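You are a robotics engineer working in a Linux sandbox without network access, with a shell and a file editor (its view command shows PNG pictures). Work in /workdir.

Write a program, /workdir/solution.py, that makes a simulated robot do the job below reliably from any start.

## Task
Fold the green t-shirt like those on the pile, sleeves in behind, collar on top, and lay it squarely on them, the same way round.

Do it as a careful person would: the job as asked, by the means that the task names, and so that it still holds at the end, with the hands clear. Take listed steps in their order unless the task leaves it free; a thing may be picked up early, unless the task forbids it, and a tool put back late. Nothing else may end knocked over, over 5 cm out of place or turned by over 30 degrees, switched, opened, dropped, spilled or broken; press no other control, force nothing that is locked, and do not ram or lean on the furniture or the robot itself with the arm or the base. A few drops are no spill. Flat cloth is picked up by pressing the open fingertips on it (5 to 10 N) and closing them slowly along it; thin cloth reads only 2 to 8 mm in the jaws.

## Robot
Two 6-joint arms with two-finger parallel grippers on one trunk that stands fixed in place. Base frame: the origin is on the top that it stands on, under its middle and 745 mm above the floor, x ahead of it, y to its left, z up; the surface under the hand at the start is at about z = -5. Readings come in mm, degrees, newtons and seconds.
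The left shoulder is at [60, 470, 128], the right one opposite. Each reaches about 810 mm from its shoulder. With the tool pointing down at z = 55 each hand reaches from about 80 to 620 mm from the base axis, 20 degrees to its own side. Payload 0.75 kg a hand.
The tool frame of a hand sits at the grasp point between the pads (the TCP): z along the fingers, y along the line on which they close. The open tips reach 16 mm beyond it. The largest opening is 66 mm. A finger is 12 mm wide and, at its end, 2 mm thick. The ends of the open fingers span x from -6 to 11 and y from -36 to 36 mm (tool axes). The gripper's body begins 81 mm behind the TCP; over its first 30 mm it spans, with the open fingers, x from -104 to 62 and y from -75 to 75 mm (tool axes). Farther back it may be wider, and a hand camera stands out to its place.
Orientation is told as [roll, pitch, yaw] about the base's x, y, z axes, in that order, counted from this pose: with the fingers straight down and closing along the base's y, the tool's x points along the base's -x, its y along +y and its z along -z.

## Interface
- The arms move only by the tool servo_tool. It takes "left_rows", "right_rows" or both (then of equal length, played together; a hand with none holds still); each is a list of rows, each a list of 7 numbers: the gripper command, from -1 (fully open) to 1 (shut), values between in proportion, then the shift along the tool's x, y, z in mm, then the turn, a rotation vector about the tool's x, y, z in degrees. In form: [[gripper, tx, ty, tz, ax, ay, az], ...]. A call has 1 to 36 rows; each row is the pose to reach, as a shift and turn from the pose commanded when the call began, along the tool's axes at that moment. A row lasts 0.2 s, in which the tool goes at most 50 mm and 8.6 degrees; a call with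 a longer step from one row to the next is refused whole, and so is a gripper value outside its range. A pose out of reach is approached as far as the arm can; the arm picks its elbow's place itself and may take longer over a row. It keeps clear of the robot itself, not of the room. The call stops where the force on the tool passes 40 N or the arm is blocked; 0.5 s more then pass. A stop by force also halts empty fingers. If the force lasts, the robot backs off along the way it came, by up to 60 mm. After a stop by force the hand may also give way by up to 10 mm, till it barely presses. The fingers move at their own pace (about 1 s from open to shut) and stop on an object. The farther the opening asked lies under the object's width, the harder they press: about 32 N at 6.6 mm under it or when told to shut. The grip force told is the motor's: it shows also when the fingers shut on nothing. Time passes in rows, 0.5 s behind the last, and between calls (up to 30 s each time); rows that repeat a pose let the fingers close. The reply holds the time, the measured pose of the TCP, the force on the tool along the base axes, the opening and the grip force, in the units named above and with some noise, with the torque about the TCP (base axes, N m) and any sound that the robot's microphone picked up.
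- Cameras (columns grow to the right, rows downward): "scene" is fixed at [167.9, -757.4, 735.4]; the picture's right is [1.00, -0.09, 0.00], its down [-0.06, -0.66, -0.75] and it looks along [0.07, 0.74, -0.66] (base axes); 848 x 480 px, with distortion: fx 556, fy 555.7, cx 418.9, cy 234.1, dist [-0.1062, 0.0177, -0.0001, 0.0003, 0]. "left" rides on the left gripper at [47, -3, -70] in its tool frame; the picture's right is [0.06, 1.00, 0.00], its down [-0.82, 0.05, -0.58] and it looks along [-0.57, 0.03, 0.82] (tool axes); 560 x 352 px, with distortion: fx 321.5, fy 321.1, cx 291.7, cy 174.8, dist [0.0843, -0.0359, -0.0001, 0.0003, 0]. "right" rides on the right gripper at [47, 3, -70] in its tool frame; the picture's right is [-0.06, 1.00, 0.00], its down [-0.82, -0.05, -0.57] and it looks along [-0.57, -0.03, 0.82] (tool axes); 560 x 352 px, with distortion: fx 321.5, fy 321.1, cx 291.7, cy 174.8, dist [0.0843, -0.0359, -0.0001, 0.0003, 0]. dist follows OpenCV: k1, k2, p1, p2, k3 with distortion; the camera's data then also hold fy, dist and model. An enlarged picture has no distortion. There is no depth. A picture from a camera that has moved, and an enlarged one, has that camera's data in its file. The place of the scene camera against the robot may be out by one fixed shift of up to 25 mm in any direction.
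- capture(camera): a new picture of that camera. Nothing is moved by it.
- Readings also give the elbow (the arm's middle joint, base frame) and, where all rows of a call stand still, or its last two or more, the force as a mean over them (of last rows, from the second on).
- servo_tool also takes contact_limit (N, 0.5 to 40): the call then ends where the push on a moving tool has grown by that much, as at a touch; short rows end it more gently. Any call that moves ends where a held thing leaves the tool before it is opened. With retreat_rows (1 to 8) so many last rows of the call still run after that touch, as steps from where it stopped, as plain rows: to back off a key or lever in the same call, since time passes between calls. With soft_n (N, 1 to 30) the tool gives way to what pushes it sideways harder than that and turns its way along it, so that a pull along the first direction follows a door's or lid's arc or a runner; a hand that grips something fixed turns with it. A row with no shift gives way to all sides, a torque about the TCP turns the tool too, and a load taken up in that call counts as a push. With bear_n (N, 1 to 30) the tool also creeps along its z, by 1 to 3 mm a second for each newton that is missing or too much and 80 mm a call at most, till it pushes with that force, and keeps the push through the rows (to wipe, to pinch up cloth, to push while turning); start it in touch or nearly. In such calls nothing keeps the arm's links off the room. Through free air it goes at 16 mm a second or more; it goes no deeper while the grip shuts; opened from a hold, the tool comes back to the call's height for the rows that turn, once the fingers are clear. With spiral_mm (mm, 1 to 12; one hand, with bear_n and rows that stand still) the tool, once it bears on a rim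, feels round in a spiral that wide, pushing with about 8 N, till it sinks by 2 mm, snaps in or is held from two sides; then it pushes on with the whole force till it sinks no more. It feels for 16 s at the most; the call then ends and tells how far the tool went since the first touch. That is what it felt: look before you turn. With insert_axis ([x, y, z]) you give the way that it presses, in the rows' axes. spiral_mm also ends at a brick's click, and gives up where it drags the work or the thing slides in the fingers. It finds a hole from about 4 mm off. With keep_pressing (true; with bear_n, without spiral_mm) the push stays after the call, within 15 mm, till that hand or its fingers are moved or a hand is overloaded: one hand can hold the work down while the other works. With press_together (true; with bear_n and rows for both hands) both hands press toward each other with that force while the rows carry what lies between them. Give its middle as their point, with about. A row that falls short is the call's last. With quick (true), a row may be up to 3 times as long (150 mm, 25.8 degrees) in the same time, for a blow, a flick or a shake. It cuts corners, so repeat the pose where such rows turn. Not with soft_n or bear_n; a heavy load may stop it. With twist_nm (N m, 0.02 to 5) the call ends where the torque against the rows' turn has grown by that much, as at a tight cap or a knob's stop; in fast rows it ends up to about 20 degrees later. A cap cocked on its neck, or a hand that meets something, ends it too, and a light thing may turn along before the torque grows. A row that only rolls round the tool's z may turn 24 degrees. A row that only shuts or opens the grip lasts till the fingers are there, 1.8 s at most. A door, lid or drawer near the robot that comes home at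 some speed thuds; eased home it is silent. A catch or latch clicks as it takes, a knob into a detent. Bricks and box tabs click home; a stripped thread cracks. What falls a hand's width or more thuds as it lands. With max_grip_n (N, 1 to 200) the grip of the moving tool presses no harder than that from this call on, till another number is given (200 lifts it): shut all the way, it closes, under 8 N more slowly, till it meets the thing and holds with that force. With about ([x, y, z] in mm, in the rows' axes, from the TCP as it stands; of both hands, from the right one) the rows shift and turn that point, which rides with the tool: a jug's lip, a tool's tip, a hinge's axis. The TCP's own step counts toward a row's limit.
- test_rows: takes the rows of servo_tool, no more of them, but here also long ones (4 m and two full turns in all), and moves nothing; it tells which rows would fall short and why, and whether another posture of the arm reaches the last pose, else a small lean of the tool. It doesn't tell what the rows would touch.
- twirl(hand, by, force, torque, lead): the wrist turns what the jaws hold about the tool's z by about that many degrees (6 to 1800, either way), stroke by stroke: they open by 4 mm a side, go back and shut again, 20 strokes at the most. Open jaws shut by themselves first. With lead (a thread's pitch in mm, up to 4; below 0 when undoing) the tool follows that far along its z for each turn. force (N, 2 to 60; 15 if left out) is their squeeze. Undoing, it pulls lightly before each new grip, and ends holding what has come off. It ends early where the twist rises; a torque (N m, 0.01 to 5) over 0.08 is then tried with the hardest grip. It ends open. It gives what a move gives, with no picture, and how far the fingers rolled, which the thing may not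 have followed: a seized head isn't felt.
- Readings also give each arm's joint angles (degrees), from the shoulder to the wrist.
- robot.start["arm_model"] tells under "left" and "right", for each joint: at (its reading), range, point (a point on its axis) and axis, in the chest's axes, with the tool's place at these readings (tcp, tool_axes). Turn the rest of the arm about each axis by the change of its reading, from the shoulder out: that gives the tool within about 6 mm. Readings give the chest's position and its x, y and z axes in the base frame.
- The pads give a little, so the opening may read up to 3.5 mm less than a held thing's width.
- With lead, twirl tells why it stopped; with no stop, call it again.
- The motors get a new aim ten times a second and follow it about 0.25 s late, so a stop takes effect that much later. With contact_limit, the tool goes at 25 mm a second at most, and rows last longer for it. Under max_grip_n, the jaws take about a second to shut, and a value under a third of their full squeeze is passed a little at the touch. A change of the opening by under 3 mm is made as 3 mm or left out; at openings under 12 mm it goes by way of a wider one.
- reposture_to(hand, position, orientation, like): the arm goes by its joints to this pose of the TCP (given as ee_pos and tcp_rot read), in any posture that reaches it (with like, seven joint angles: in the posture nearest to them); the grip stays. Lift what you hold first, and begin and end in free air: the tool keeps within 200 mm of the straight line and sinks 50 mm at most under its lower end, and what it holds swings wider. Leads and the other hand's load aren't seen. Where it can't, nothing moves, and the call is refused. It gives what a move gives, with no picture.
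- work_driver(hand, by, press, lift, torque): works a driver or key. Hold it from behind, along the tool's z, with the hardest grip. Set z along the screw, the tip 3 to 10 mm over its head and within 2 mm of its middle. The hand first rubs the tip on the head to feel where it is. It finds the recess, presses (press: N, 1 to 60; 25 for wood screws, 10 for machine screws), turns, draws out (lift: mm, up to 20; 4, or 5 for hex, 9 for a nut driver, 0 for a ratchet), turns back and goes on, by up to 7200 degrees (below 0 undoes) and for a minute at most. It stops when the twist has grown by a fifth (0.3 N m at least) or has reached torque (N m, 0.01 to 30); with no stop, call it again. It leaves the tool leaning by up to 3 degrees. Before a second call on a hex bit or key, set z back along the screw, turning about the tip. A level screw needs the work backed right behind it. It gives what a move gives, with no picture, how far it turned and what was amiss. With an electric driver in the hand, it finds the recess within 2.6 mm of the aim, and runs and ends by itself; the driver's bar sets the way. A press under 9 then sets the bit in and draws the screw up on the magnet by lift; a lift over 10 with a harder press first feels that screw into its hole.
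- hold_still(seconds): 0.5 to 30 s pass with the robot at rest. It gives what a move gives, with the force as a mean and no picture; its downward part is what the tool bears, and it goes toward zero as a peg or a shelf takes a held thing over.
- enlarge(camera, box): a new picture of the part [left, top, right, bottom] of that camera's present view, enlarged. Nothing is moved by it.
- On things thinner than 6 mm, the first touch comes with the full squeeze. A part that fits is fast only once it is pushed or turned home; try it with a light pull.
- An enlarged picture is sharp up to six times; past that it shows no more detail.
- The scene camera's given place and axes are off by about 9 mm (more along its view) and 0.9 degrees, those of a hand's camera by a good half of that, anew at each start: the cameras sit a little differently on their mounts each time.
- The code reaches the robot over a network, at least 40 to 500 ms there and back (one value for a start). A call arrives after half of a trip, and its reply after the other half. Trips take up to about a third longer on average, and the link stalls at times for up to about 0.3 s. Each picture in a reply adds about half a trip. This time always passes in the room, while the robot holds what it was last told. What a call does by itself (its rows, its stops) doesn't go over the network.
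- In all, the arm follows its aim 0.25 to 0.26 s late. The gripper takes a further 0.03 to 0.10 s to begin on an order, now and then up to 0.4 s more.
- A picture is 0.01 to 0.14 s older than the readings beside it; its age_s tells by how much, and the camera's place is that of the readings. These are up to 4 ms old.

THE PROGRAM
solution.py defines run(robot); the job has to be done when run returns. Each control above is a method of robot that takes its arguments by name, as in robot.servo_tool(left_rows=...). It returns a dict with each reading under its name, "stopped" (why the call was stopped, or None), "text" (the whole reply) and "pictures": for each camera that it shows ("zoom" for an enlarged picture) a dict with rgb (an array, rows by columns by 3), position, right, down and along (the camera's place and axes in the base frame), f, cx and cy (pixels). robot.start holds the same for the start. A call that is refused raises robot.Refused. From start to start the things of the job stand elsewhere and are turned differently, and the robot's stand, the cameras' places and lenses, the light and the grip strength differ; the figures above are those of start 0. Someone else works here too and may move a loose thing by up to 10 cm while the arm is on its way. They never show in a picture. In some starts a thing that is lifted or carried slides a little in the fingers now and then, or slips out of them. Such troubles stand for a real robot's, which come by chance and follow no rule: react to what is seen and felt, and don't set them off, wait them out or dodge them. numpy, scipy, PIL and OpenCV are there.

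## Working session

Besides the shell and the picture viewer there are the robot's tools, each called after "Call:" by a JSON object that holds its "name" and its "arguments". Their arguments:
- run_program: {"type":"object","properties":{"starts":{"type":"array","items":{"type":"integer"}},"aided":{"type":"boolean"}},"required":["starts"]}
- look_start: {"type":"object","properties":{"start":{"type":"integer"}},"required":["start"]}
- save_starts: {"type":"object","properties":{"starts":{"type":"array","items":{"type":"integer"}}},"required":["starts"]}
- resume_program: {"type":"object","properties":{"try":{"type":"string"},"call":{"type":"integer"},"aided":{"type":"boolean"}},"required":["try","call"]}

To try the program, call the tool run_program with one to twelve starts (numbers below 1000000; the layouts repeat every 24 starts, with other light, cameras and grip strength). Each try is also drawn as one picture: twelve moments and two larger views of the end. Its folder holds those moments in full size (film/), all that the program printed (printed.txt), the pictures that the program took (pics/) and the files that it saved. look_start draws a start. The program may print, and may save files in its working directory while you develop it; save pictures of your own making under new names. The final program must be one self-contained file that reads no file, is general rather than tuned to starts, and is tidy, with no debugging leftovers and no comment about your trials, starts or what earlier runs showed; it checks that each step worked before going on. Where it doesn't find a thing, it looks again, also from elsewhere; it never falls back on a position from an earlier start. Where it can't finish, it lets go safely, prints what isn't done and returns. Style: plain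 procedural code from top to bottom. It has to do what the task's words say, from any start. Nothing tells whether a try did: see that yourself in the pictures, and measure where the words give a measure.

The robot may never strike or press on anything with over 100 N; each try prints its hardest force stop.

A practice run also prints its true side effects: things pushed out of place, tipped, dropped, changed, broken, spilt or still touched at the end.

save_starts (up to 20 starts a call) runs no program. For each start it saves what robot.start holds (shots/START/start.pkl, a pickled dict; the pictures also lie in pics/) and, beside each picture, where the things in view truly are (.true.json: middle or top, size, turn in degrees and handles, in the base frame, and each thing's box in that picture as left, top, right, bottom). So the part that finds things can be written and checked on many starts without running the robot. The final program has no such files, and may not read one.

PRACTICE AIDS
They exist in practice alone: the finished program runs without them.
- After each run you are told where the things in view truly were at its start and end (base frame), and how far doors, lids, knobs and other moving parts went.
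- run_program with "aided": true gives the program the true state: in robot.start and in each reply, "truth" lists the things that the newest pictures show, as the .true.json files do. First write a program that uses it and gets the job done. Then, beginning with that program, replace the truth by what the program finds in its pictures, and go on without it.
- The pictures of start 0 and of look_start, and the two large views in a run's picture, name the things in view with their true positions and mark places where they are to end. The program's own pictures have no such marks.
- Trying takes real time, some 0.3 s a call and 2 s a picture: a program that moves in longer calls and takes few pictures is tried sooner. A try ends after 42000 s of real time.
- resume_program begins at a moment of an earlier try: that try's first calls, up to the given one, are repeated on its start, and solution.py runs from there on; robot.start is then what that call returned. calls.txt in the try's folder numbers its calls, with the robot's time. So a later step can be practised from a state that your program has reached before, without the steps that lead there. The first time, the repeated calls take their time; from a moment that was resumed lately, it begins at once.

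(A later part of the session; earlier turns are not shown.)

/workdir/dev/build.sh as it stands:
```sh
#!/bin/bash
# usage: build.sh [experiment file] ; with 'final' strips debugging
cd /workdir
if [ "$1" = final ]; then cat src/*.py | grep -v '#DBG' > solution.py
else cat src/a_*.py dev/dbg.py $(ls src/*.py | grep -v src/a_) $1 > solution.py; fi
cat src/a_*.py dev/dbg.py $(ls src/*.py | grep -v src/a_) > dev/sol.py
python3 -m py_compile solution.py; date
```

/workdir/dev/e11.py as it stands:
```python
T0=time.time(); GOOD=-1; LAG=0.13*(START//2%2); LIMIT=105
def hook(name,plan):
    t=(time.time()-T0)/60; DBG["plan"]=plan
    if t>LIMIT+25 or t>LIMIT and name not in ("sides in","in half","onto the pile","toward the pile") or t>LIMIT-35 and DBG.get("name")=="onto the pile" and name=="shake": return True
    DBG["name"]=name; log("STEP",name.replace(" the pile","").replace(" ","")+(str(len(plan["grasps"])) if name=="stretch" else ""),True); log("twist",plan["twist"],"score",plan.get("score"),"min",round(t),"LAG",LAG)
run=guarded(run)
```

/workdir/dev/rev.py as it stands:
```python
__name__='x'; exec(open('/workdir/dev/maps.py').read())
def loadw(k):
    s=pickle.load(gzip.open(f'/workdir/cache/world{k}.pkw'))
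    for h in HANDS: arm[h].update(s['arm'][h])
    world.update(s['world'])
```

```bash
cd /workdir; cat src/i_fold.py
```

```text
# ---------------------------------------------------------------- folding
# The ways of the hands (ahead, height) in the two folds.

SIDES_WAYS = np.array([[(-28, 322), (-131, 210), (-174, 156), (-91, 94), (-30, 40), (0, 16)],
                       [(-42, 322), (-145, 207), (-175, 153), (-91, 93), (-30, 40), (0, 16)]])
HALF_WAY = [(0, 40), (-170, 168), (-160, 168), (-80, 168), (-5, 110), (65, 28), (110, 20)]
HALF_PACES = (30, 55, 20, 45, 55, 55, 40)


def extent(shirt, origin, angle, y=0.0, band=8.0):
    """From where to where the shirt reaches along a line that runs at y beside an axis."""
    local = seen_from(GRID[shirt["mask"]], origin, angle)
    along = local[np.abs(local[:, 1] - y) <= band, 0]
    return np.array([along.min(), along.max()]) if len(along) else np.zeros(2)


def sides_at(shirt, origin, angle, x):
    """From where to where the shirt reaches across an axis."""
    return extent(shirt, origin, angle + 90, -x)


def box(rear, front, half_width):
    return np.array([(front, half_width), (rear, half_width), (rear, -half_width), (front, -half_width)])


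def ideal(origin, angle, bottom):
    """The measures of a shirt whose sides are folded in just as they should be."""
    return {"origin": origin, "angle": angle, "bottom": bottom, "top": COLLAR[0] - EGGS[0], "sides": lambda x: np.array([-88, 88])}


def moved_by(plan, origin, angle):
    """Where a plan for two hands takes a place and a bearing on the cloth."""
    poses = np.mean(list(plan["poses"].values()), axis=0)
    turn = poses[-1, 3] - poses[0, 3]
    return placed(origin - poses[0, :2], poses[-1, :2], turn), angle + turn


def fold_sides(shirt):
    """A plan to fold both sides behind a shirt that lies flat and face up.

    The hands lift it by the line of one fold, so that this side falls behind. They lay down the other sleeve and
    side, then go back over them with the front.
    """
    origin, angle = shirt["eggs"]
    hem = sides_at(shirt, origin, angle, -200)
    free = at(shirt["room"], placed(joined([-200], hem[:, None]), origin, angle)) > 8
    hem = np.where(free, hem, (-150, 150))
    angle -= np.degrees(hem.mean() / 200) * (0.8 if np.ptp(hem) > 295 else 0.3)

    def later(put):
        return sum(ease_for_both(put((-15, y)), put((-145, y)), [90]) for y in (-60, 60)) / 4

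    def flaw(plan):
        strip = moved_by(plan, origin, angle)
        half = plan["twist"] < 45 and fold_in_half(ideal(*strip, -EGGS[0]))
        onto = half and lift_onto_pile(ideal(*moved_by(half, *strip), COLLAR[0] - EGGS[0] - TOP_LENGTH))
        return sum(max(step["twist"] - 25, 0) + step["off"] / 4 for step in (plan, half, onto)) if onto else np.inf

    plans = []
    for side in (1, -1):
        ys = side * SIDE_FOLD[:, 1]
        bottom, top = (extent(shirt, origin, angle, y, 4)[end] for end, y in enumerate(ys))
        log("CHORD", side, bottom, top, hem)  #DBG
        if bottom < -240 and 126 < top < 172 and (side * hem).max() > 125:
            grasps = [grasp_at(placed(point, origin, angle), angle + 90) for point in zip((bottom + 16, top - 16), ys)]
            plans.append(hang_by_two(grasps, top - bottom - 30, box(-175, 20, 220), SIDES_WAYS, later, [side], 35, flaw))
    return best_of(plans)


def measure(shirt):
    """The middle line of a shirt whose sides are folded in, with its ends and its width. None if it is not neat."""
    if not shirt["eggs"] or shirt["area"] > 95000:
        return None
    origin, angle = shirt["eggs"]
    bottom, top = extent(shirt, origin, angle, 0, 70)
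    places = np.linspace(max(bottom + 25, -190), 115, 12)
    edges = np.array([sides_at(shirt, origin, angle, x) for x in places])
    slope, offset = np.polyfit(places, edges.mean(axis=1), 1)
    widths = np.ptp(edges, axis=1)
    log("MEASURE", round(bottom), round(top), "offset", np.array([offset, offset + 150 * slope]), widths.round())  #DBG
    if top < 140 or max(abs(offset), abs(offset + 150 * slope)) > 30 or np.abs(widths - (170 if bottom < -150 else 190)).max() > (30 if bottom < -150 else 45):
        return None
    origin, angle = placed((0, offset), origin, angle), angle + np.degrees(slope)
    return {"origin": origin, "angle": angle, "bottom": bottom, "top": top, "sides": lambda x: sides_at(shirt, origin, angle, x)}


def fold_in_half(strip):
    """A plan to lift the strip by the line of its last fold, draw the hem under it and lay it back on top."""
    origin, angle, x = strip["origin"], strip["angle"], strip["top"] - TOP_LENGTH
    ys = strip["sides"](x) + (24, -24)
    grasps = [grasp_at(placed((x, y), origin, angle), angle, 15, 44, 2, placed((0, -30 * np.sign(y)), 0, angle), choices=8)
              for y in ys]
    stops = [stops_on(HALF_WAY, grasp["place"], angle + 180) for grasp in grasps]
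    plans = [plan_carry(dict(zip(hands, grasps)), dict(zip(hands, stops)), HALF_PACES) for hands in (HANDS, HANDS[::-1])]
    plan = min(filter(None, plans), key=lambda plan: plan["twist"] + plan["off"] / 2 - 30 * arms_apart(plan["carry"], 25), default=None)
    return plan and dict(plan, middle=placed((x + 100 - HALF_WAY[-1][0], 0), origin, angle))


# ---------------------------------------------------------------- onto the pile

HOLD = 76.0  # from the points of the collar to where the hands take the sides
PILE_WAY = [(-140, 225), (-138, 190), (-72, 145), (-20, 90), (0, 56)]


def lift_onto_pile(packet, hold=HOLD):
    """A plan to take the folded shirt by its sides under the shoulders and to lay it on the pile, the fold first."""
    origin, angle, x = packet["origin"], packet["angle"], packet["top"] - hold
    ys = packet["sides"](x) + (SCOOP, -SCOOP)
    places = placed([(x, y) for y in ys], origin, angle)
    grasps = [scoop_at(place, angle + inward) for place, inward in zip(places, (90, -90))]
    turn, top = wrap(world["pile"][1] - angle), PILE_WAY[0][1]
    for shift, (ahead, detour) in itertools.product((0, -9, 9), ((-120, 0), (0, 0), (-120, 100), (90, 45))):
        ends = placed([(x - (packet["bottom"] + packet["top"] - 8) / 2, y + shift) for y in ys], *world["pile"])
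        over = ends + ahead * heading(world["pile"][1])
        halfway = placed(places - places.mean(axis=0), (places + over).mean(axis=0) / 2 + (detour, 0), turn / 2)
        stops = [stops_on([(0, 45), (-25, 135), (-35, top)], places[i], angle) + [(*halfway[i], top, turn / 2), (*over[i], top, turn)]
                 + stops_on(PILE_WAY, ends[i], world["pile"][1], turn) for i in (0, 1)]
        hands = HANDS if ends[0, 1] > ends[1, 1] else HANDS[::-1]
        stops = dict(zip(hands, stops))
        plan = passes_mast(stops, 100) and plan_carry(dict(zip(hands, grasps)), stops, (30, 45, 45, 50, 50, 40, 20, 35, 35, 35), 6)
        if plan:
            return dict(plan, middle=world["pile"][0])
    return None


def misfit_on_pile(shirt):
    """By how much the edges of the shirt, which lay like that on the table, are off those of the pile at most."""
    pictures = see_pile([(1, 1), (-1, 1), (-0.6, 0), (-1, -1), (1, -1)])
    both = pictures and shirt_in(pictures, pile_cells(150), 55)[0]
    save_state("shirt", shirt=dict(pictures=pictures, middle=world["pile"][0])); log_fit()  #DBG
    if not (both and both["eggs"]):
        return np.inf
    outline = placed(seen_from(shirt["outline"], *shirt["eggs"]), *both["eggs"])
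    reaches = [np.r_[points.max(axis=0), -points.min(axis=0)] - np.tile(PILE_SIZE / 2, 2)
               for points in (seen_from(outline, *world["pile"]), seen_from(both["outline"], *world["pile"]))]
    log("CHECK", *reaches, seen_from(both["eggs"][0], *world["pile"]), round(wrap(both["eggs"][1] - world["pile"][1])))  #DBG
    return np.abs(reaches).max()


def off_the_pile():
    """A plan to lift the shirt off the pile again."""
    return hang_by_one(grasp_at(placed(DICE.uniform((20, -40), (70, 40)), *world["pile"]), world["pile"][1] + 180, 90, height=8))
```

```bash
cd /workdir; cat src/h_spread.py; cat dev/ideal.py
```

```text
# ---------------------------------------------------------------- spreading the shirt out

ROOMY = np.array([300.0, 0.0])  # where both hands move most freely


def ease_map(hand, height, line):
    """A coarse map of a hand's ease. It may lean across the line of a pinch, or any way if there is no line."""
    leans = LEANS[::2] if line is None else np.outer((0, 20, -20, 30, -30, 40, -40), heading(line + 90))
    poses = joined(GRID[::10, ::10], [height + 10])
    todo = norm(poses - SHOULDER[hand]) < 850 if line is None else free_top()[::10, ::10]
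    need = np.full(todo.shape, 100.0)
    for lean, turn in itertools.product(leans, range(0, 360, 90) if line is None else (line, line + 180)):
        q = posture(hand, joined(poses[todo], [turn], lean))
        behind_mast = (np.abs(q[:, 0]) > 103) & (SIDE[hand] * poses[todo, 1] < 0)
        need[todo] = np.where((clearance(hand, q) > 8) & ~behind_mast, norm(lean) * (0.4 if line is None else 1.1), 100)
        todo &= need == 100
    return ndimage.gaussian_filter(-need ** 2 / 100, 0.7)


def ease(hand, points, height=0, line=None):
    """Zero where a hand gets with its fingers upright, and down to -100 the more it has to lean to get there."""
    key = hand, 140 * round(height / 140), None if line is None else round(line / 15) % 12 * 15
    if key not in world:
        world[key] = ease_map(*key)
    return ndimage.map_coordinates(world[key], (points.T + EXTENT) / (10 * CELL), order=1, cval=-100)


def ease_for_both(first, second, turns=(0, 45, 90, 135)):
    """The ease of two pinches, whichever hand does which. They may be turned so far against the line between them."""
    def best(hand, points):
        return np.max([ease(hand, points, 0, bearing(first[0] - second[0]) + turn) for turn in turns], axis=0)

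    return np.max([best("left", left) + best("right", right) - 0.2 * np.maximum(0, 40 + right[:, 1] - left[:, 1])
                   for left, right in ((first, second), (second, first))], axis=0)


def sites(shape, reach, angles=range(0, 360, 10)):
    """Scores, places and angles at which a shape fits on the table and is in reach, the best first."""
    footprint = np.vstack([rim_of(shape, 60), rim_of((shape + shape.mean(axis=0)) / 2, 90)])
    room = np.minimum(depth_in(world["top"]), 3 * depth_in(~pile_cells(8))).clip(None, 50)
    lattice = GRID[::10, ::10][world["top"][::10, ::10]]
    found = []
    for angle in angles:
        fit = at(room, lattice[:, None] + placed(footprint, 0, angle))
        fit = fit.mean(axis=1) + np.interp(fit.min(axis=1), (-300, -50, 50), (-90, -30, 30))
        fit -= np.maximum(inside(shape.astype(np.float32), seen_from(0, lattice, angle)) + 65, 0) ** 2 / 130
        fits = fit >= min(-90, fit.max())
        score = fit[fits] + reach(lambda point: placed(point, lattice[fits], angle))
        found.append(joined(score[:, None], lattice[fits], [angle]))
    found = np.vstack(found)
    found = found[found[:, 0] > -150]
    while len(found):
        score, *origin, angle = found[found[:, 0].argmax()]
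        yield score, np.array(origin), angle
        found = found[(norm(found[:, 1:3] - origin) > 35) | (np.abs(wrap(found[:, 3] - angle)) > 15)]


def edge_grasp(shirt, point, inset=16, line=None):
    """A pinch just inside a point of the shirt's outline, along a line or else inward."""
    cloth = GRID[shirt["mask"]]
    inward = unit(cloth[norm(cloth - point) < 45].mean(axis=0) - point)
    return grasp_at(point + inset * inward, bearing(inward) if line is None else line, 90, choices=4)


def corner_near(shirt, place, outward, within=45):
    """The point of the outline, near a place, that reaches farthest in a direction."""
    outline = shirt["outline"]
    distances = norm(outline - place)
    return outline[np.argmax(outline @ unit(outward) - 0.3 * distances - 5 * np.maximum(distances - within, 0))]


def hang_by_one(grasp):
    """A plan to lift the shirt by one place till it hangs free, and to trail it out on the table."""
    length = 500
    shape = np.array([(0, 20), (-420, 105), (-length, 90), (-length, -90), (-420, -105), (0, -20)])
    for hand in sorted(HANDS, key=lambda hand: norm(grasp["place"] - SHOULDER[hand][:2])):
        if not pinch_poses(hand, grasp):
            continue
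        found = sites(shape, lambda put: ease(hand, put((0, 0))) + ease(hand, put((-length, 0)), length)
                      + 2 * ease_for_both(put((0, 0)), put((30 - length, 0))))
        for _, end, angle in itertools.islice(found, 100):
            begin = placed((-length - 10, 0), end, angle)
            turn = wrap(angle - grasp["line"] + 180)
            stops = [(*grasp["place"], grasp["height"] + 60, 0), (*(0.6 * grasp["place"] + 0.4 * begin), 330, 0.4 * turn),
                     (*begin, length + 30, turn), (*(begin + end) / 2, length / 2 + 20, turn), (*end, 12, turn)]
            plan = plan_carry({hand: grasp}, {hand: stops}, (35, 80, 80, 50, 50), 3)
            if plan:
                return dict(plan, trail=angle, middle=(begin + end) / 2)
    return None


def trailing(depth, short=0):
    """The ways (ahead, height) of two hands that lay out hanging cloth of some depth, or short of its lowest part."""
    run = depth + 30 - short
    return np.array([[(-run, depth + 25), (-run, run + 10) if short else (-run / 2, run / 2), (0, 12)]] * 2)


def stops_on(way, end, angle, turn=0):
    return [(*(end + ahead * heading(angle)), height, turn) for ahead, height in way]


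def lay_at(grasps, ends, turn, angle, ways, pace):
    """A plan for the hands to lift cloth, turn it and follow their ways, which lead along a bearing to their ends."""
    places = np.array([grasp["place"] for grasp in grasps.values()])
    begins, top, middle = ends + ways[:, 0, :1] * heading(angle), ways[0, 0, 1] + 7, places.mean(axis=0)
    shares, options = np.array([[0.2], [0.6]]), []
    straight = middle + shares * (begins.mean(axis=0) - middle)
    for detour in (0, 0.3, 0.6, 1):
        swung = placed((places - middle)[:, None], straight + detour * (ROOMY - straight), shares[:, 0] * turn)
        stops = {hand: [(*places[i], 60, 0), (*swung[i, 0], 0.8 * top, 0.2 * turn), (*swung[i, 1], top + 10, 0.6 * turn),
                        (*begins[i], top, turn)] + stops_on(ways[i], ends[i], angle, turn) for i, hand in enumerate(grasps)}
        reach = sum(ease(hand, points, top).sum() for hand, points in zip(grasps, swung))
        options.append((reach - 11 * detour + 30 * passes_mast(stops, 100) + 300 * passes_mast(stops), stops))
    stops = max(options, key=lambda option: option[0])[1]
    return plan_carry(grasps, stops, [35, 1.5 * pace, 1.5 * pace, 1.2 * pace, 8] + [pace] * (len(ways[0]) - 1), 4)


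def hang_by_two(grasps, width, shape, ways, later, sides=(1, -1), pace=50, flaw=lambda plan: max(plan["twist"] - 55, 0)):
    """A plan to lift the shirt by two places, stretch it between them and lay it out on the table along two ways.

    The shape that it takes lies behind the grasps (x below zero), which end at y = +-width / 2; a side of -1 mirrors it.
    Later tells the ease of the next pinch, given a function that puts points of the shape where they come to lie.
    A plan's flaw is taken off its score.
    """
    options, ends = [], np.array([(0, width / 2), (0, -width / 2)])
    for hands, side in itertools.product((HANDS, HANDS[::-1]), sides):
        def reach(put):
            backs = [put(side * end + (way[:, 0].min(), 0)) for end, way in zip(ends, ways)]
            now = sum(ease(hand, put(side * end)) + ease(hand, back, ways[0, 0, 1]) for hand, end, back in zip(hands, ends, backs))
            low, high = (from_mast(*(above(back, height) for back in backs)) for height in (100, ways[0, 0, 1]))
            return 3 * now + np.minimum(low - 60, 0) / 3 - 200 * (high < 25) + 2 * later(lambda point: put(np.multiply(point, (1, side))))

        if all(pinch_poses(hand, grasp) for hand, grasp in zip(hands, grasps)):
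            across = bearing(grasps[0]["place"] - grasps[1]["place"]) - 90 * side
            found = itertools.islice(sites(shape * [1, side], reach, across + np.arange(-160, 161, 10)), 100)
            options += [(score + DICE.uniform(0, 4), origin, angle, angle - across, hands, side) for score, origin, angle in found]
    best, bar = None, -150
    for score, origin, angle, turn, hands, side in sorted(options, reverse=True):
        plan = score > bar and lay_at(dict(zip(hands, grasps)), placed(side * ends, origin, angle), turn, angle, ways, pace)
        if plan:
            plan.update(middle=origin + shape[:, 0].mean() * heading(angle), score=score - flaw(plan))
            if plan["score"] > (best["score"] if best else -150):
                best = plan
            bar = max(bar, plan["score"]) + 6
    return best


def best_of(plans):
    return max(filter(None, plans), key=lambda plan: plan["score"], default=None)


def ways_to_stretch(shirt, trail):
    """Named plans for a shirt that has been trailed out along a bearing: take it by both ends, or else by the far one."""
    outline = shirt["outline"]
    held = outline[np.argmax(outline @ heading(trail))]
    far = outline[np.argmax(norm(outline - held))]
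    log("LENGTH", norm(far - held))  #DBG
    grasps = [edge_grasp(shirt, end) for end in (held, far)]
    width = norm(grasps[0]["place"] - grasps[1]["place"])
    shape = np.array([(0, 0.52), (-150, 0.42), (-290, 0.22), (-290, -0.22), (-150, -0.42), (0, -0.52)]) * (1, width)

    def shoulders(put):
        return sum(ease_for_both(put((-150, 190 * side)), put((-270, 30 * side))) for side in (1, -1)) / 3

    yield "stretch", width > 410 and hang_by_two(grasps, width, shape, trailing(280), shoulders)
    yield "trail", hang_by_one(edge_grasp(shirt, far))


def lay_flat(grasps, pair, side, spare):
    """A plan to lay the shirt flat by grasps at two points of its pattern, named clockwise. Side -1 turns it over."""
    def local(points):
        return seen_from(points, pair.mean(axis=0), bearing(pair[0] - pair[1]) - 90)

    def later(put):
        return np.max([ease_for_both(*map(put, local(SIDE_FOLD * (1, side))), [90]) for side in (1, -1)], axis=0)

    width, depth, sideways = norm(pair[0] - pair[1]) - spare, -local(PATTERN)[:, 0].min() - 15, pair[0, 0] != pair[1, 0]
    plans = [hang_by_two(grasps, width, local(PATTERN if sideways else BODY), trailing(depth), later, [side])]
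    if sideways and not (plans[0] and plans[0]["score"] > -40):
        plans.append(hang_by_two(grasps, width, local(BODY), trailing(depth, 140), later, [side]))
    return best_of(plans)


def lay_by(shirt, places, pair, side):
    """A plan to lay the shirt flat by two places on its outline, which are two given points of its pattern."""
    line, inset = bearing(places[0] - places[1]), 12 if pair[0, 0] > SEAM[0] else 16
    spare = 10 if pair[0, 0] > SEAM[0] else np.clip(norm(pair[0] - pair[1]) - norm(places[0] - places[1]), 28, 45)
    return lay_flat([edge_grasp(shirt, place, inset, line) for place in places], pair, side, spare)


def open_places(shirt, lie, pair):
    """Where two points of the pattern are on the shirt's outline, if both lie open there."""
    layers, places = layers_of(lie), on_table(pair, lie)
    for point, place in zip(pair, places):
        if sum(inside(layer, place)[0] > -12 for layer in layers) > 1 and abs(point @ heading(lie[3]) - lie[4]) > 50:
            return None
    if pair[0, 0] > SEAM[0]:
        found = np.array([corner_near(shirt, place, np.zeros(2)) for place in places])
        neck_shows = at(shirt["outside"], on_table(np.array([NECK, NECK * MIRROR]), lie)).max() < 14
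        return found if neck_shows and norm(found - places).max() < 22 else None
    found = np.array([corner_near(shirt, place, place - shirt["middle"]) for place in places])
    return found if norm(found - places).max() < 65 and abs(norm(found[0] - found[1]) - norm(places[0] - places[1])) < 75 else None


def lays_from(shirt, lie, side):
    """Plans to lay a shirt whose lie is known flat, the best first. Side -1 turns it over.

    Cloth that is turned over in the fingers leaves a flap beyond them, so pinches that are not turned count for more.
    """
    pairs = {"shoulders": (SHOULDERS, 80, 25), "hem": ((HEM * MIRROR, HEM), 65, 50),
             "left side": ((HEM, SLEEVE_TIP), 35, 0), "right side": ((SLEEVE_TIP * MIRROR, HEM * MIRROR), 35, 0),
             "collar": ((NECK, NECK * MIRROR), 10, -30)}
    plans = []
    for name, (pair, *merits) in pairs.items():
        places = open_places(shirt, lie, np.array(pair))
        plan = places is not None and lay_by(shirt, places, np.array(pair), side)
        if plan:
            turned = np.mean([(len(lie) > 3 and point @ heading(lie[3]) > lie[4]) != (side < 0) for point in pair])
            merit = np.interp(turned, (0, 1), merits) - norm(places - on_table(np.array(pair), lie)).mean() / 2
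            plans.append((DICE.uniform(0, 10) + merit + plan["score"], name, plan))
        if places is not None: log("OPTION", name, side, plan and np.array([turned, merit, plan["score"], plan["twist"]]))  #DBG
    return [item[1:] for item in sorted(plans, reverse=True)]


def lay_again(shirt, lie, side):
    """A plan to take a shirt with one fold by that fold's ends and lay it with its shoulders in reach. Side -1 turns it over."""
    x, y = seen_from(shirt["outline"], 0, lie[2] + lie[3]).T
    grasps = [edge_grasp(shirt, shirt["outline"][np.argmax(end * y + 1.5 * x)]) for end in (1, -1)]
    first, second = (grasp["place"] for grasp in grasps)
    shape, shoulders = (seen_from(points, (first + second) / 2, bearing(first - second) - 90)
                        for points in (corners_of(shirt), on_table(SHOULDERS, lie)))
    return norm(first - second) > 350 and hang_by_two(grasps, norm(first - second), shape, trailing(-shape[:, 0].min()),
                                                      lambda put: ease_for_both(*map(put, shoulders)), [side])


def ways_to_flatten(shirt):
    """Named plans to lay the shirt flat, face up if that can be done, by places that its print, outline or hem tell."""
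    lie, hem = recognise(shirt), find_hem(shirt)
    if lie is not None:
        side = 1 if lies_face_up(shirt, lie) else -1
        lays = lays_from(shirt, lie, side)
        if len(lie) > 3 and open_places(shirt, lie, SHOULDERS) is not None:
            upward = side * np.sign(lie[4] - SHOULDERS.mean(axis=0) @ heading(lie[3]))
            if upward < 0 or "shoulders" not in dict(lays):
                yield "again", lay_again(shirt, lie, upward)
        yield from lays
    if shirt["eggs"]:
        yield from lays_from(shirt, np.r_[placed(-EGGS, *shirt["eggs"]), shirt["eggs"][1]], 1)
    if hem is not None:
        wide, printed = shirt["area"] > 90000, len(shirt["print"]) > 60
        for way in (1, -1) if not wide else (1,) if printed else (-1, 1):
            yield "edge", lay_by(shirt, hem[::-1], np.array([HEM * MIRROR, HEM]), way)
    if lie is not None and not (side > 0 and shirt["area"] > 95000):
        yield from lays_from(shirt, lie, -side)


def ways_to_shake_out(shirt, last):
    """Plans to hang the shirt from a place that sticks out, away from where two hands held it last."""
    held = [way[-1][:2] for way in last["poses"].values()] if len(last.get("poses", ())) == 2 else []

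    def merit(corner):
        return DICE.uniform(0, 15) + norm(corner - shirt["middle"]) + min([200] + [norm(corner - end) for end in held])

    for corner in sorted(corners_of(shirt), key=merit, reverse=True):
        yield hang_by_one(edge_grasp(shirt, corner))
    for place in DICE.choice(GRID[shirt["mask"]], 20):
        yield hang_by_one(grasp_at(place, 0, 90, height=10))


# ideal.py worlds(3,12,..|all) reps [v] : plans the whole job on idealised cloth; draws the last chain of each world if v
__name__='x'; exec(open('/workdir/dev/rev.py').read())
import collections, multiprocessing as mp
def load(k):
    if os.path.exists(f'/workdir/cache/world{k}.pkw'): loadw(k)
    else:
        d=sorted(f for f in glob.glob(f'/workdir/runs/*_start{k}') if glob.glob(f+'/state_*_shirt.pkz'))[-1].split('/')[-1]; state(d,'shirt',0); o=world['obstacles']
        if int(d[:3])<33: o['things']=(np.maximum(o['things'][0]-22,0),150)
        o['pile']=distance_to(pile_cells(0)),48
    for key in [k for k in world if isinstance(k,tuple)]: del world[key]
def mk(polys,eggs=None):
    m=np.zeros(GRID.shape[:2],np.uint8)
    for p in polys: cv2.fillPoly(m,[((np.array(p)[:,::-1]+EXTENT)/CELL).astype(np.int32)],1)
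    m=largest_part((m>0)&SEEN())
    return dict(mask=m,outline=outline_of(m),middle=GRID[m].mean(0),outside=distance_to(m),room=distance_to(~SEEN()),area=m.sum()*4,eggs=eggs,print=np.tile(eggs[0],(99,1)) if eggs else np.zeros((0,2)))
SEEN=getattr(sol,'in_sight',free_top)
_lf=sol.lay_flat
def lf(grasps,pair,side,spare):
    p=_lf(grasps,pair,side,spare); return p and dict(p,pair=pair,side=side)
sol.lay_flat=lf; S={}; sol.lies_face_up=lambda s,l:S['up']
def rec(sh):
    if S.get('lie') is None or sh['area']>113000 and sh['eggs']: return None
    lie,miss=refined(sh,S['lie'],1 if len(S['lie'])>3 else .1); return lie if miss<6 else None
sol.recognise=rec; sol.find_hem=lambda sh:None
def from_lie(): l=S['lie']; return mk(layers_of(l),(on_table(EGGS,l),l[2]) if S['up'] and len(l)==3 else None)
def fit2(a,b): t=bearing(b[0]-b[1])-bearing(a[0]-a[1]); return placed(-a.mean(0),b.mean(0),t),t
def chain_(k,seed,ims=None):
    R=np.random.default_rng(seed); S.clear(); pl=world['pile']; c=np.array([100,-190*np.sign(pl[0][1])])
    sh=mk([c+90*heading(np.arange(0,360,30)+seed)]); last={}; names=[]; out=[]
    while len(names)<9:
        t=time.time(); L=[]; sol.log=lambda *a:L.append(' '.join(map(str,a))); WHY.clear()
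        try: name,p=sol.next_step(sh,last,names)
        except Trouble: name,p='NONE',None
        out.append(f"{name.split()[0]}{len(p['grasps']) if name=='stretch' else ''}({round(p['twist']) if p else ''},{round(p.get('score',0)) if p else ''},{time.time()-t:.0f}s)")
        if ims is not None:
            im,px=mapim(); cv2.polylines(im,[np.array([px(q) for q in sh['outline']])],True,(0,90,0),3)
            for h,w in p['poses'].items() if p else (): col=(255,0,255) if h=='left' else (255,128,0); cv2.polylines(im,[np.array([px(q) for q in w])],False,col,3); cv2.circle(im,px(w[0]),7,col,-1)
            ims.append((im[140:640,200:700],f'{k} {name}'))
        if not p or names and (name=='shake' or len(p['grasps'])==1): return out+['FAILED',str(dict(WHY.most_common(9))).replace("'","")]+[l for l in L if l[:4] in('OPTI','CHOR')]
        names.append(name); last=dict(p,name=name); a,b=(np.array([w[i][:2] for w in p['poses'].values()]) for i in (0,-1)); b=b+R.normal(0,5,b.shape)
        if name=='shake': sh=mk([placed([(10,20),(-380,90),(-480,0),(-380,-90),(10,-20)],b[0],p['trail'])]); continue
        if name=='onto the pile': return out
        if name in('stretch','again'):
            if name=='stretch': S.update(up=R.random()<.5); first=R.integers(2)
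            else: m0=np.sign(S['lie'][3]); first=int(norm(a-on_table(HEM*[1,-m0],S['lie'])).argmin())
            for m in (1,-1):
                ch=np.array([HEM,SLEEVE_TIP*MIRROR])*[1,m]; o,t=fit2(ch,b[[first,1-first]]); n=wrap(bearing(ch[1]-ch[0])-90*m)
                if (placed(EGGS,o,t)-b.mean(0))@(p['middle']-b.mean(0))>0: break
            if name=='again' and np.sign(n)!=m0: S['up']=not S['up']
            S['lie']=np.r_[o,t,n,ch[0]@heading(n)]; sh=from_lie()
        elif 'pair' in p:
            t=bearing(b[0]-b[1])-90; t+=180*(heading(t)@(b.mean(0)-p['middle'])<0); t-=bearing(p['pair'][0]-p['pair'][1])-90
            S.update(lie=np.r_[placed(-p['pair'].mean(0),b.mean(0),t),t],up=S['up']==(p['side']>0)); sh=from_lie()
        else:
            o,t=fit2(a,b); e=placed(sh['eggs'][0],o,t),sh['eggs'][1]+t; S['lie']=None
            sh=mk([placed(box(-263 if name=='sides in' else -66,160,88 if name=='sides in' else 95),*e)],e)
    return out+['LONG']
exec(open('/workdir/dev/why.py').read())
def job(k):
    load(k); ims=[] if len(sys.argv)>3 else None; r=[chain_(k,s,ims) for s in eval(sys.argv[2])]
    for o in r: print(k,*o,flush=True)
    return ims
if len(sys.argv)>2:
    K=[3,12,15,18,25,30,32,34,35,38,40,41,44,46,47,0,1,2,4,5,6,7,9,13,19,21] if sys.argv[1]=='all' else eval(sys.argv[1]+',')
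    if len(sys.argv)>3: I=sum(map(job,K),[]); show([i[0] for i in I],7,250,[i[1] for i in I])
    else:
        for i in (0,1):
            if os.fork()==0: list(map(job,K[i::2])); os._exit(0)
        os.wait(); os.wait()
```

```bash
cd /workdir; cat src/c_move.py; cat dev/mock.py
```

```text
# ---------------------------------------------------------------- moving

STICTION = np.array([0.25, 0.25, 0.45, 0.2, 0.1, 0.25])  # by how much each joint stops short of its aim


def sag(q):
    """By how much the joints give under the arm's weight."""
    elbow, wrist, tcp = (point[:2] @ heading(q[0]) / 500 for point in chain(q)[:3])
    return np.array([0, 0.7 * tcp, 0.8 * (tcp - elbow), 0, 0.6 * (tcp - wrist), 0])


def settle_aim(hand):
    """Give the arm an absolute aim where it stands, from which later rows count."""
    q = true_joints(hand)
    tcp, axes = chain(read_joints(hand) - sag(q))[2:]
    try:
        link["reply"] = link["robot"].reposture_to(
            hand=hand, position=(tcp + SHOULDER[hand]).tolist(), like=reading(hand, "joint angles").tolist(),
            orientation=Rotation.from_matrix(axes @ DOWN).as_euler("xyz", degrees=True).tolist())
    except link["robot"].Refused:
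        log("sync refused")  #DBG
        return
    arm[hand].update(aim=(tcp, axes), q=q, lead=np.zeros(6), unsure=False)
    log_reply("sync", [hand])  #DBG


def rows_for(hand, path):
    """The rows for a path, with the aim and the joints' lead that they end with."""
    (origin, frame), last, lead = (arm[hand][key] for key in ("aim", "q", "lead"))
    rows, turn = [], np.zeros(3)
    for q, opening in path:
        lead, last = np.clip(lead + (q - last) / 2, -STICTION, STICTION), q
        tcp, axes = chain(q - arm[hand]["fix"][JOINTS] - sag(q) + lead)[2:]
        short = turn_of(frame.T @ axes)
        turn = min((short, short - 360 * unit(short)), key=lambda choice: norm(choice - turn))
        rows.append(np.r_[1 - 2 * opening / OPEN, frame.T @ (tcp - origin), turn].tolist())
    return rows, (tcp, axes), lead


def drive(paths):
    """Play rows of (joint angles, opening) for one or both hands. True if all of them were reached."""
    count = max(len(path) for path in paths.values())
    paths = {hand: path + [path[-1]] * (count - len(path)) for hand, path in paths.items()}
    first = 0
    while first < count:
        turns = np.max([norm(np.array(rows_for(hand, path[first:first + 36])[0])[:, 4:]) for hand, path in paths.items()], axis=0)
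        last = first + next((i for i, turn in enumerate(turns) if turn > 175), len(turns))
        plans = {hand: rows_for(hand, path[first:last]) for hand, path in paths.items()}
        reply = link["reply"] = link["robot"].servo_tool(**{f"{hand}_rows": plans[hand][0] for hand in paths}, quick=True)
        reached = not reply["stopped"] and "out of reach" not in reply["text"]
        for hand, (_, aim, lead) in plans.items():
            q, opening = paths[hand][last - 1]
            arm[hand].update(aim=aim, q=q, lead=lead, opening=opening)
            if not reached:
                arm[hand].update(aim=chain(read_joints(hand))[2:], q=true_joints(hand), unsure=True)
        log_reply("drive", list(paths))  #DBG
        if not reached:
            return False
        first = last
    return True


def joint_steps(begin, end, pace=1.0):
    """Postures from one to another, so close together that each makes a row."""
    for count in itertools.count(max(1, int(np.abs(end - begin).max() / (10 * pace)))):
        steps = np.linspace(begin, end, count + 1)
        tcp, axes = chain(steps)[2:]
        if norm(np.diff(tcp, axis=0)).max() < 42 * pace and norm(turn_of(inverse(axes[:-1]) @ axes[1:])).max() < 7.5 * pace:
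            return list(steps[1:])


def route(hand, goal):
    """Postures by which the empty hand gets to a goal without touching anything, or None."""
    begin, other = arm[hand]["q"], arm[OTHER[hand]]["q"]
    margin = min(20, clearance(hand, begin, other) - 2, clearance(hand, goal, other) - 2)
    lowest = min(world["table"] + 120, *(tool_pose(hand, q)[0][2] - 5 for q in (begin, goal)))

    def drawn_in(q, share, scatter):
        q = np.r_[q[0], (q + (TUCKED - q) * share)[1:5], q[5]] + scatter * DICE.normal(size=6)
        return q.clip(*(JOINT_RANGE + (4, -4)).T) if scatter else q

    plain = [(0, 0), (.3, 0), (0, .3), (.3, .3), (.6, 0), (0, .6), (.6, .6), (1, .3), (.3, 1), (1, 1)]
    detours = [(*shares, 0) for shares in plain] + list(DICE.uniform(0, [0.7, 0.7, 30], (200, 3)))
    for leave, arrive, scatter in detours if clearance(hand, goal, other) > 4 else ():
        stops = [begin, drawn_in(begin, leave, scatter), drawn_in(goal, arrive, scatter), goal]
        legs = [(a, b) for a, b in zip(stops, stops[1:]) if norm(a - b) > 0]
        way = np.vstack([goal] + [np.linspace(a, b, 2 + int(np.abs(b - a).max() / 3)) for a, b in legs])
        if clearance(hand, way, other).min() > margin and tool_pose(hand, way)[0][:, 2].min() > lowest:
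            return [q for a, b in legs for q in joint_steps(a, b, pace=2.0) + [b]] + [goal]
    return None


def go_to(hand, goal, opening=OPEN, rest=0, make_room=True):
    """Move an empty hand through free air and let it rest for some rows. True if it got there."""
    if arm[hand]["unsure"]:
        settle_aim(hand)
    way = route(hand, goal)
    if way is None and make_room and arm[OTHER[hand]]["opening"] > SHUT and tuck(OTHER[hand]):
        way = route(hand, goal)
    return way is not None and drive({hand: [(q, opening) for q in way + [goal] * rest]})


def tuck(hand):
    """Draw an arm in over its own foot, out of the other's way and view."""
    q = arm[hand]["q"]
    goal = np.r_[np.clip(q[0], -110, 110), TUCKED[1:5], q[5]]
    return norm(goal - q) < 5 or go_to(hand, goal, make_room=False)


# dry run of solution.py on a mock robot: python3 dev/mock.py RUNDIR [lie x,y,angle]
import sys, importlib.util, numpy as np, cv2, pickle, gzip, glob, time
from scipy.spatial.transform import Rotation
spec=importlib.util.spec_from_file_location('S','/workdir/solution.py'); S=importlib.util.module_from_spec(spec); spec.loader.exec_module(S)
class Mock:
    class Refused(Exception): pass
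    def __init__(s,d):
        s.d=d; st=pickle.load(gzip.open(sorted(glob.glob(f'/workdir/runs/{d}/state_*.pkz'))[0])); s.st=st
        s.q={h:S.TUCKED.copy() for h in S.HANDS}; s.w={h:66. for h in S.HANDS}; s.t=0
        s.p=pickle.load(open(f'/workdir/runs/{d}/p001.pkl','rb')); s.held={}
        g=np.stack(np.meshgrid(np.arange(0,427,3.),np.arange(-240,241,3.)),-1).reshape(-1,2); s.uv=g[S.inside(S.PATTERN.astype(np.float32),g)>=0]
        s.ink=np.min([S.norm((s.uv-(263,y))*[.75,1]) for y in (-41,0,41)],0)<16
        s.start=s.reply()
    def lay(s,lie,up=False): s.xy=S.on_table(s.uv,np.array(lie,float)); s.up=np.full(len(s.uv),up); s.z=np.zeros(len(s.uv))
    def reply(s):
        r=dict(stopped=None,text='',time_s=s.t,pictures={})
        for h in S.HANDS:
            m=-S.SIDE[h]; r[h+'_joint angles']=np.insert(s.floor(h)*[m,1,1,m,1,m],2,0).tolist(); r[h+'_width']=s.w[h]; r[h+'_wrist_force']=[0,0,0]; r[h+'_gripper_force']=30*(s.w[h]<5)
        return r
    def ik(s,h,tcp,axes):
        f=S.arm[h]['fix']; R=S.JOINT_RANGE; S.arm[h]['fix']=0*f; S.JOINT_RANGE=R+[-12,12]; q=S.solve(h,tcp+S.SHOULDER[h],axes); S.arm[h]['fix']=f; S.JOINT_RANGE=R; assert np.isfinite(q[0]); return q
    def reposture_to(s,hand,position,orientation,like): return s.reply()
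    def floor(s,h):
        t,a=S.chain(s.q[h])[2:]; d=S.world['table']+3-s.tip(h)[2]
        return s.ik(h,t+[0,0,d],a) if d>0 else s.q[h]
    def tip(s,h): t,a=S.tool_pose(h,s.q[h]+S.arm[h]['fix'][:6]); return t+a@S.TIP
    def servo_tool(s,quick=False,left_rows=None,right_rows=None,**kw):
        k=3 if quick else 1; rel={}
        for h,rows in (('left',left_rows),('right',right_rows)):
            if not rows: continue
            assert len(rows)<=36; o,f=S.chain(s.q[h]-S.sag(s.q[h]))[2:]; last=np.zeros(7)
            for r in map(np.array,rows):
                if S.norm(r[1:4]-last[1:4])>50*k or S.norm(S.turn_of(S.rot_by(last[4:]).T@S.rot_by(r[4:])))>8.6*k or abs(r[0])>1: raise s.Refused(f'{r} {last}')
                last=r; q=s.ik(h,o+f@r[1:4],f@S.rot_by(r[4:])); s.q[h]=q+S.sag(q); w=(1-r[0])*33
                if w<1 and h not in s.held and s.w[h]>1 and S.norm(s.xy-s.tip(h)[:2]).min()<10: s.held[h]=[s.tip(h)]
                if h in s.held: s.held[h].append(s.tip(h))
                if w>5 and h in s.held: rel[h]=np.array(s.held.pop(h))
                s.w[h]=3. if h in s.held else w
        s.t+=.5+.2*len(left_rows or right_rows)
        if rel: s.cloth(list(rel.values()))
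        return s.reply()
    def cloth(s,ways):
        a=np.array([w[0,:2] for w in ways]); b=np.array([w[-1,:2] for w in ways]); top=max(w[:,2].max() for w in ways)
        if top<45 or top>100:
            if len(ways)==2 and 350<S.norm(a[0]-a[1])<395:
                n=S.unit(a[0]-a[1])[::-1]*[1,-1]; n*=np.sign((a[0]-s.xy.mean(0))@n)
                for o,d in ((n,a[0]@n+10),(-n,168-a[0]@n)): m=s.xy@o>d; s.xy=S.turned_over(s.xy,(S.bearing(o),d)); s.z[m]=-1
            if top>380 and len(ways)==2 and S.norm(a[0]-a[1])<160:
                s.xy=S.placed(s.uv-(400,0),b.mean(0),S.bearing(ways[0][-3,:2]-ways[0][-8,:2])); s.z[:]=0; return
            if len(ways)==2 and S.norm(a[0]-a[1])<160 and s.z.min()>-2:
                n=S.unit(a[0]-a[1])[::-1]*[1,-1]; n*=np.sign((a[0]-s.xy[s.ink].mean(0))@n); m=s.xy@n>a[0]@n; s.xy=S.turned_over(s.xy,(S.bearing(n),a[0]@n))+20*n; s.z[m]=-2
            if len(ways)==2: s.xy=S.placed(s.xy-a.mean(0),b.mean(0),S.bearing(b[1]-b[0])-S.bearing(a[1]-a[0]))
            elif 100<top<200 and S.norm(b[0]-S.world['pile'][0])<150: s.xy=S.placed(s.xy-a[0],b[0],S.world['pile'][1]-S.bearing(s.xy.mean(0)-a[0]))
            elif top<45: s.xy=S.placed(s.xy-a[0],b[0],S.DBG['plan']['steps'][-1,2]-S.DBG['plan']['steps'][0,2])
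            else: s.xy=s.xy+b[0]-a[0]
        else:
            out=S.unit(a.mean(0)-b.mean(0)); d=(s.xy-(a+b).mean(0)/2)@out; m=d>0
            s.xy[m]-=2*d[m,None]*out; s.up[m]^=True; s.z[m]=2*s.z.max()+1-s.z[m]
    def capture(s,camera):
        h=camera; off,mount=s.st['arm'][h]['mount']; t,a=S.chain(s.q[h])[2:]; c=a@mount
        p={k:s.p[k] for k in ('f','fy','cx','cy','dist')}; p.update(position=t+S.SHOULDER[h]+a@off,right=c[:,0],down=c[:,1],along=c[:,2])
        tex=np.full(S.GRID.shape[:2]+(3,),200,np.uint8); i=np.argsort(s.z); ij=((s.xy[i]+S.EXTENT)/S.CELL).astype(int).clip(0,898); col=np.where((s.ink&s.up)[i,None],np.array([(150,190,240),(230,230,220),(240,150,60)])[np.digitize(s.uv[i,1],(-20,20))],[50,110,60])
        for z in np.unique(s.z):
            k=s.z[i]==z
            for d in ((0,0),(0,1),(1,0),(1,1)): tex[ij[k,0]+d[0],ij[k,1]+d[1]]=col[k]
        px=np.stack(np.meshgrid(np.arange(560.),np.arange(352.)),-1).reshape(-1,2); pp=dict(p,hand=h,joints=s.q[h])
        rgb=S.at(tex,S.back_project(pp,px,3)); w=S.back_project(pp,px,36); l=S.seen_from(w[:,:2],*s.st['world']['pile'])
        rgb[np.all(np.abs(l)<S.PILE_SIZE/2,1)]=(50,110,60)
        for y,c in ((41,(240,150,60)),(0,(230,230,220)),(-41,(150,190,240))): rgb[S.norm((l-(-63,y))*[.75,1])<16]=c
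        p['rgb']=rgb.reshape(352,560,3); r=s.reply(); r['pictures']={h:p}; return r
if __name__=='__main__':
    m=Mock(sys.argv[1]); m.lay(eval(sys.argv[2]),True)
    def survey(robot=m):
        S.link.update(robot=robot,reply=robot.start); S.world.update(m.st['world']); o=S.world['obstacles']; S.world['obstacles']=o if isinstance(o,dict) else dict(zip(('walls','things','pile'),o+[(S.distance_to(S.pile_cells(0)),48)]))
        for h in S.HANDS: S.arm[h].update(m.st['arm'][h]); S.arm[h].update(q=S.true_joints(h),unsure=True,opening=66)
        return m.xy.mean(0)
    S.survey=survey; S.wake_up=lambda r:0
    for a in sys.argv[3:]: exec(a,S.__dict__)
    t=time.time(); S.run(m); print('real',time.time()-t,'sim',m.t)
```

```bash
cd /workdir; export OMP_NUM_THREADS=1; sed -i 's/s.w\[h\]=3\. if h in s.held/s.w[h]=6. if h in s.held/; s/30\*(s.w\[h\]<5)/30*(s.w[h]<7)/' dev/mock.py; time timeout 400 python3 dev/ideal.py 25,44,47,19,30,32,34,35 "range(1)" | cut -c1-330
```

```text
44 shake(40,0,3s) stretch2(40,11,3s) again(40,45,5s) shoulders(55,-30,4s) sides(30,-18,5s) in(30,0,0s) onto(40,0,1s)
25 shake(40,0,3s) stretch2(40,62,3s) again(40,68,7s) shoulders(55,-5,4s) sides(20,-59,7s) in(40,0,0s) shake(40,0,1s) FAILED {l: 38, arms: 9, all: 9, mast: 3}
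19 shake(55,0,3s) stretch2(0,84,3s) again(30,79,6s) shoulders(30,74,14s) sides(0,44,10s) in(10,0,0s) onto(40,0,0s)
32 shake(40,0,3s) stretch2(20,68,3s) again(55,60,8s) shoulders(40,63,7s) sides(20,48,5s) in(0,0,0s) onto(10,0,0s)
35 shake(55,0,3s) stretch2(55,66,3s) again(30,74,7s) shoulders(55,37,6s) sides(40,38,3s) in(30,0,0s) onto(10,0,1s)
47 shake(40,0,3s) stretch2(30,-29,3s) again(40,3,5s) shoulders(55,-22,1s) right(80,-13,21s) shoulders(55,-36,31s) right(30,12,22s) hem(40,-35,47s) shoulders(55,-27,22s) LONG
30 shake(55,0,3s) stretch2(10,74,3s) again(40,70,16s) shoulders(20,72,13s) sides(30,57,7s) in(10,0,0s) onto(10,0,0s)
34 shake(30,0,4s) stretch2(30,65,3s) again(40,55,7s) shoulders(55,15,5s) sides(40,39,2s) in(30,0,0s) onto(10,0,1s)
real	4m9.335s
user	5m54.692s
sys	0m1.564s
```

```bash
cd /workdir; export OMP_NUM_THREADS=1; dev/build.sh dev/e11.py; mkdir -p /tmp/mk; cd /tmp/mk; rm -f *.pk* log.txt; timeout 300 python3 /workdir/dev/mock.py 018_start2 130,90,0 "GOOD=99" | grep -v '^  #' | tail -30 | cut -c1-200; grep -v '^  #' log.txt | tail -30 | cut -c1-200
```

```text
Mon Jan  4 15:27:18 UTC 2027
PILE 34.999999999999986 [-0.2  0. ]
CHORD 1 -263.9373997487358 146.0570489331885 [-157.  157.]
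CHORD -1 -264.0519750922201 143.9574779688506 [-157.  157.]
STEP sidesin True
twist 20.000000000000007 score 64.4689724040368 min 0 LAG 0.13
PLAN l [146.    7.    3.5  90.    0.    0. ] -> [ 41.9 181.6  16.   30.    0.    0. ] r [522.   15.2   9.2  90.   40.    0. ] -> [ 238.1 -141.6   16.    30.    20.   -34.6]
RESULT True
PILE 34.999999999999986 [ 0.1 -0. ]
MEASURE -265 161 offset [-0.8 -0.8] [180. 180. 181. 181. 181. 181. 181. 181. 180. 181. 181. 181.]
STEP inhalf True
twist 10.0 score None min 0 LAG 0.13
PLAN r [145.2  30.    5.4 121.2  17.1  10.4] -> [ 88.1 124.   20.  121.2  17.1  10.4] l [259.3  99.2   9.5 -58.8 -25.7 -15.6] -> [202.2 193.3  20.  -58.8 -25.7 -15.6]
RESULT True
PILE 34.999999999999986 [-0.  0.]
MEASURE -74 159 offset [2.7 8.9] [180. 181. 183. 185. 188. 188. 190. 192. 193. 194. 196. 180.]
STEP onto True
twist 10.00000000000001 score None min 0 LAG 0.13
PLAN r [160.3  16.9   3.5 210.8  17.3  33.6] -> [ 126.4 -306.    56.   265.   -18.6   16.7] l [268.4  81.2   1.9  30.8 -36.1 -21.5] -> [ 137.4 -180.7   56.    85.    -2.2  -24.9]
RESULT True
CHECK [-18.   10.9  22.3  -3.7] [ 4.7  3.1 -1.2 -0.1] [-62.   -0.2] -1
The shirt is folded and lies on the pile.
real 17.668828010559082 sim 136.49999999999997grep: log.txt: No such file or directory
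```

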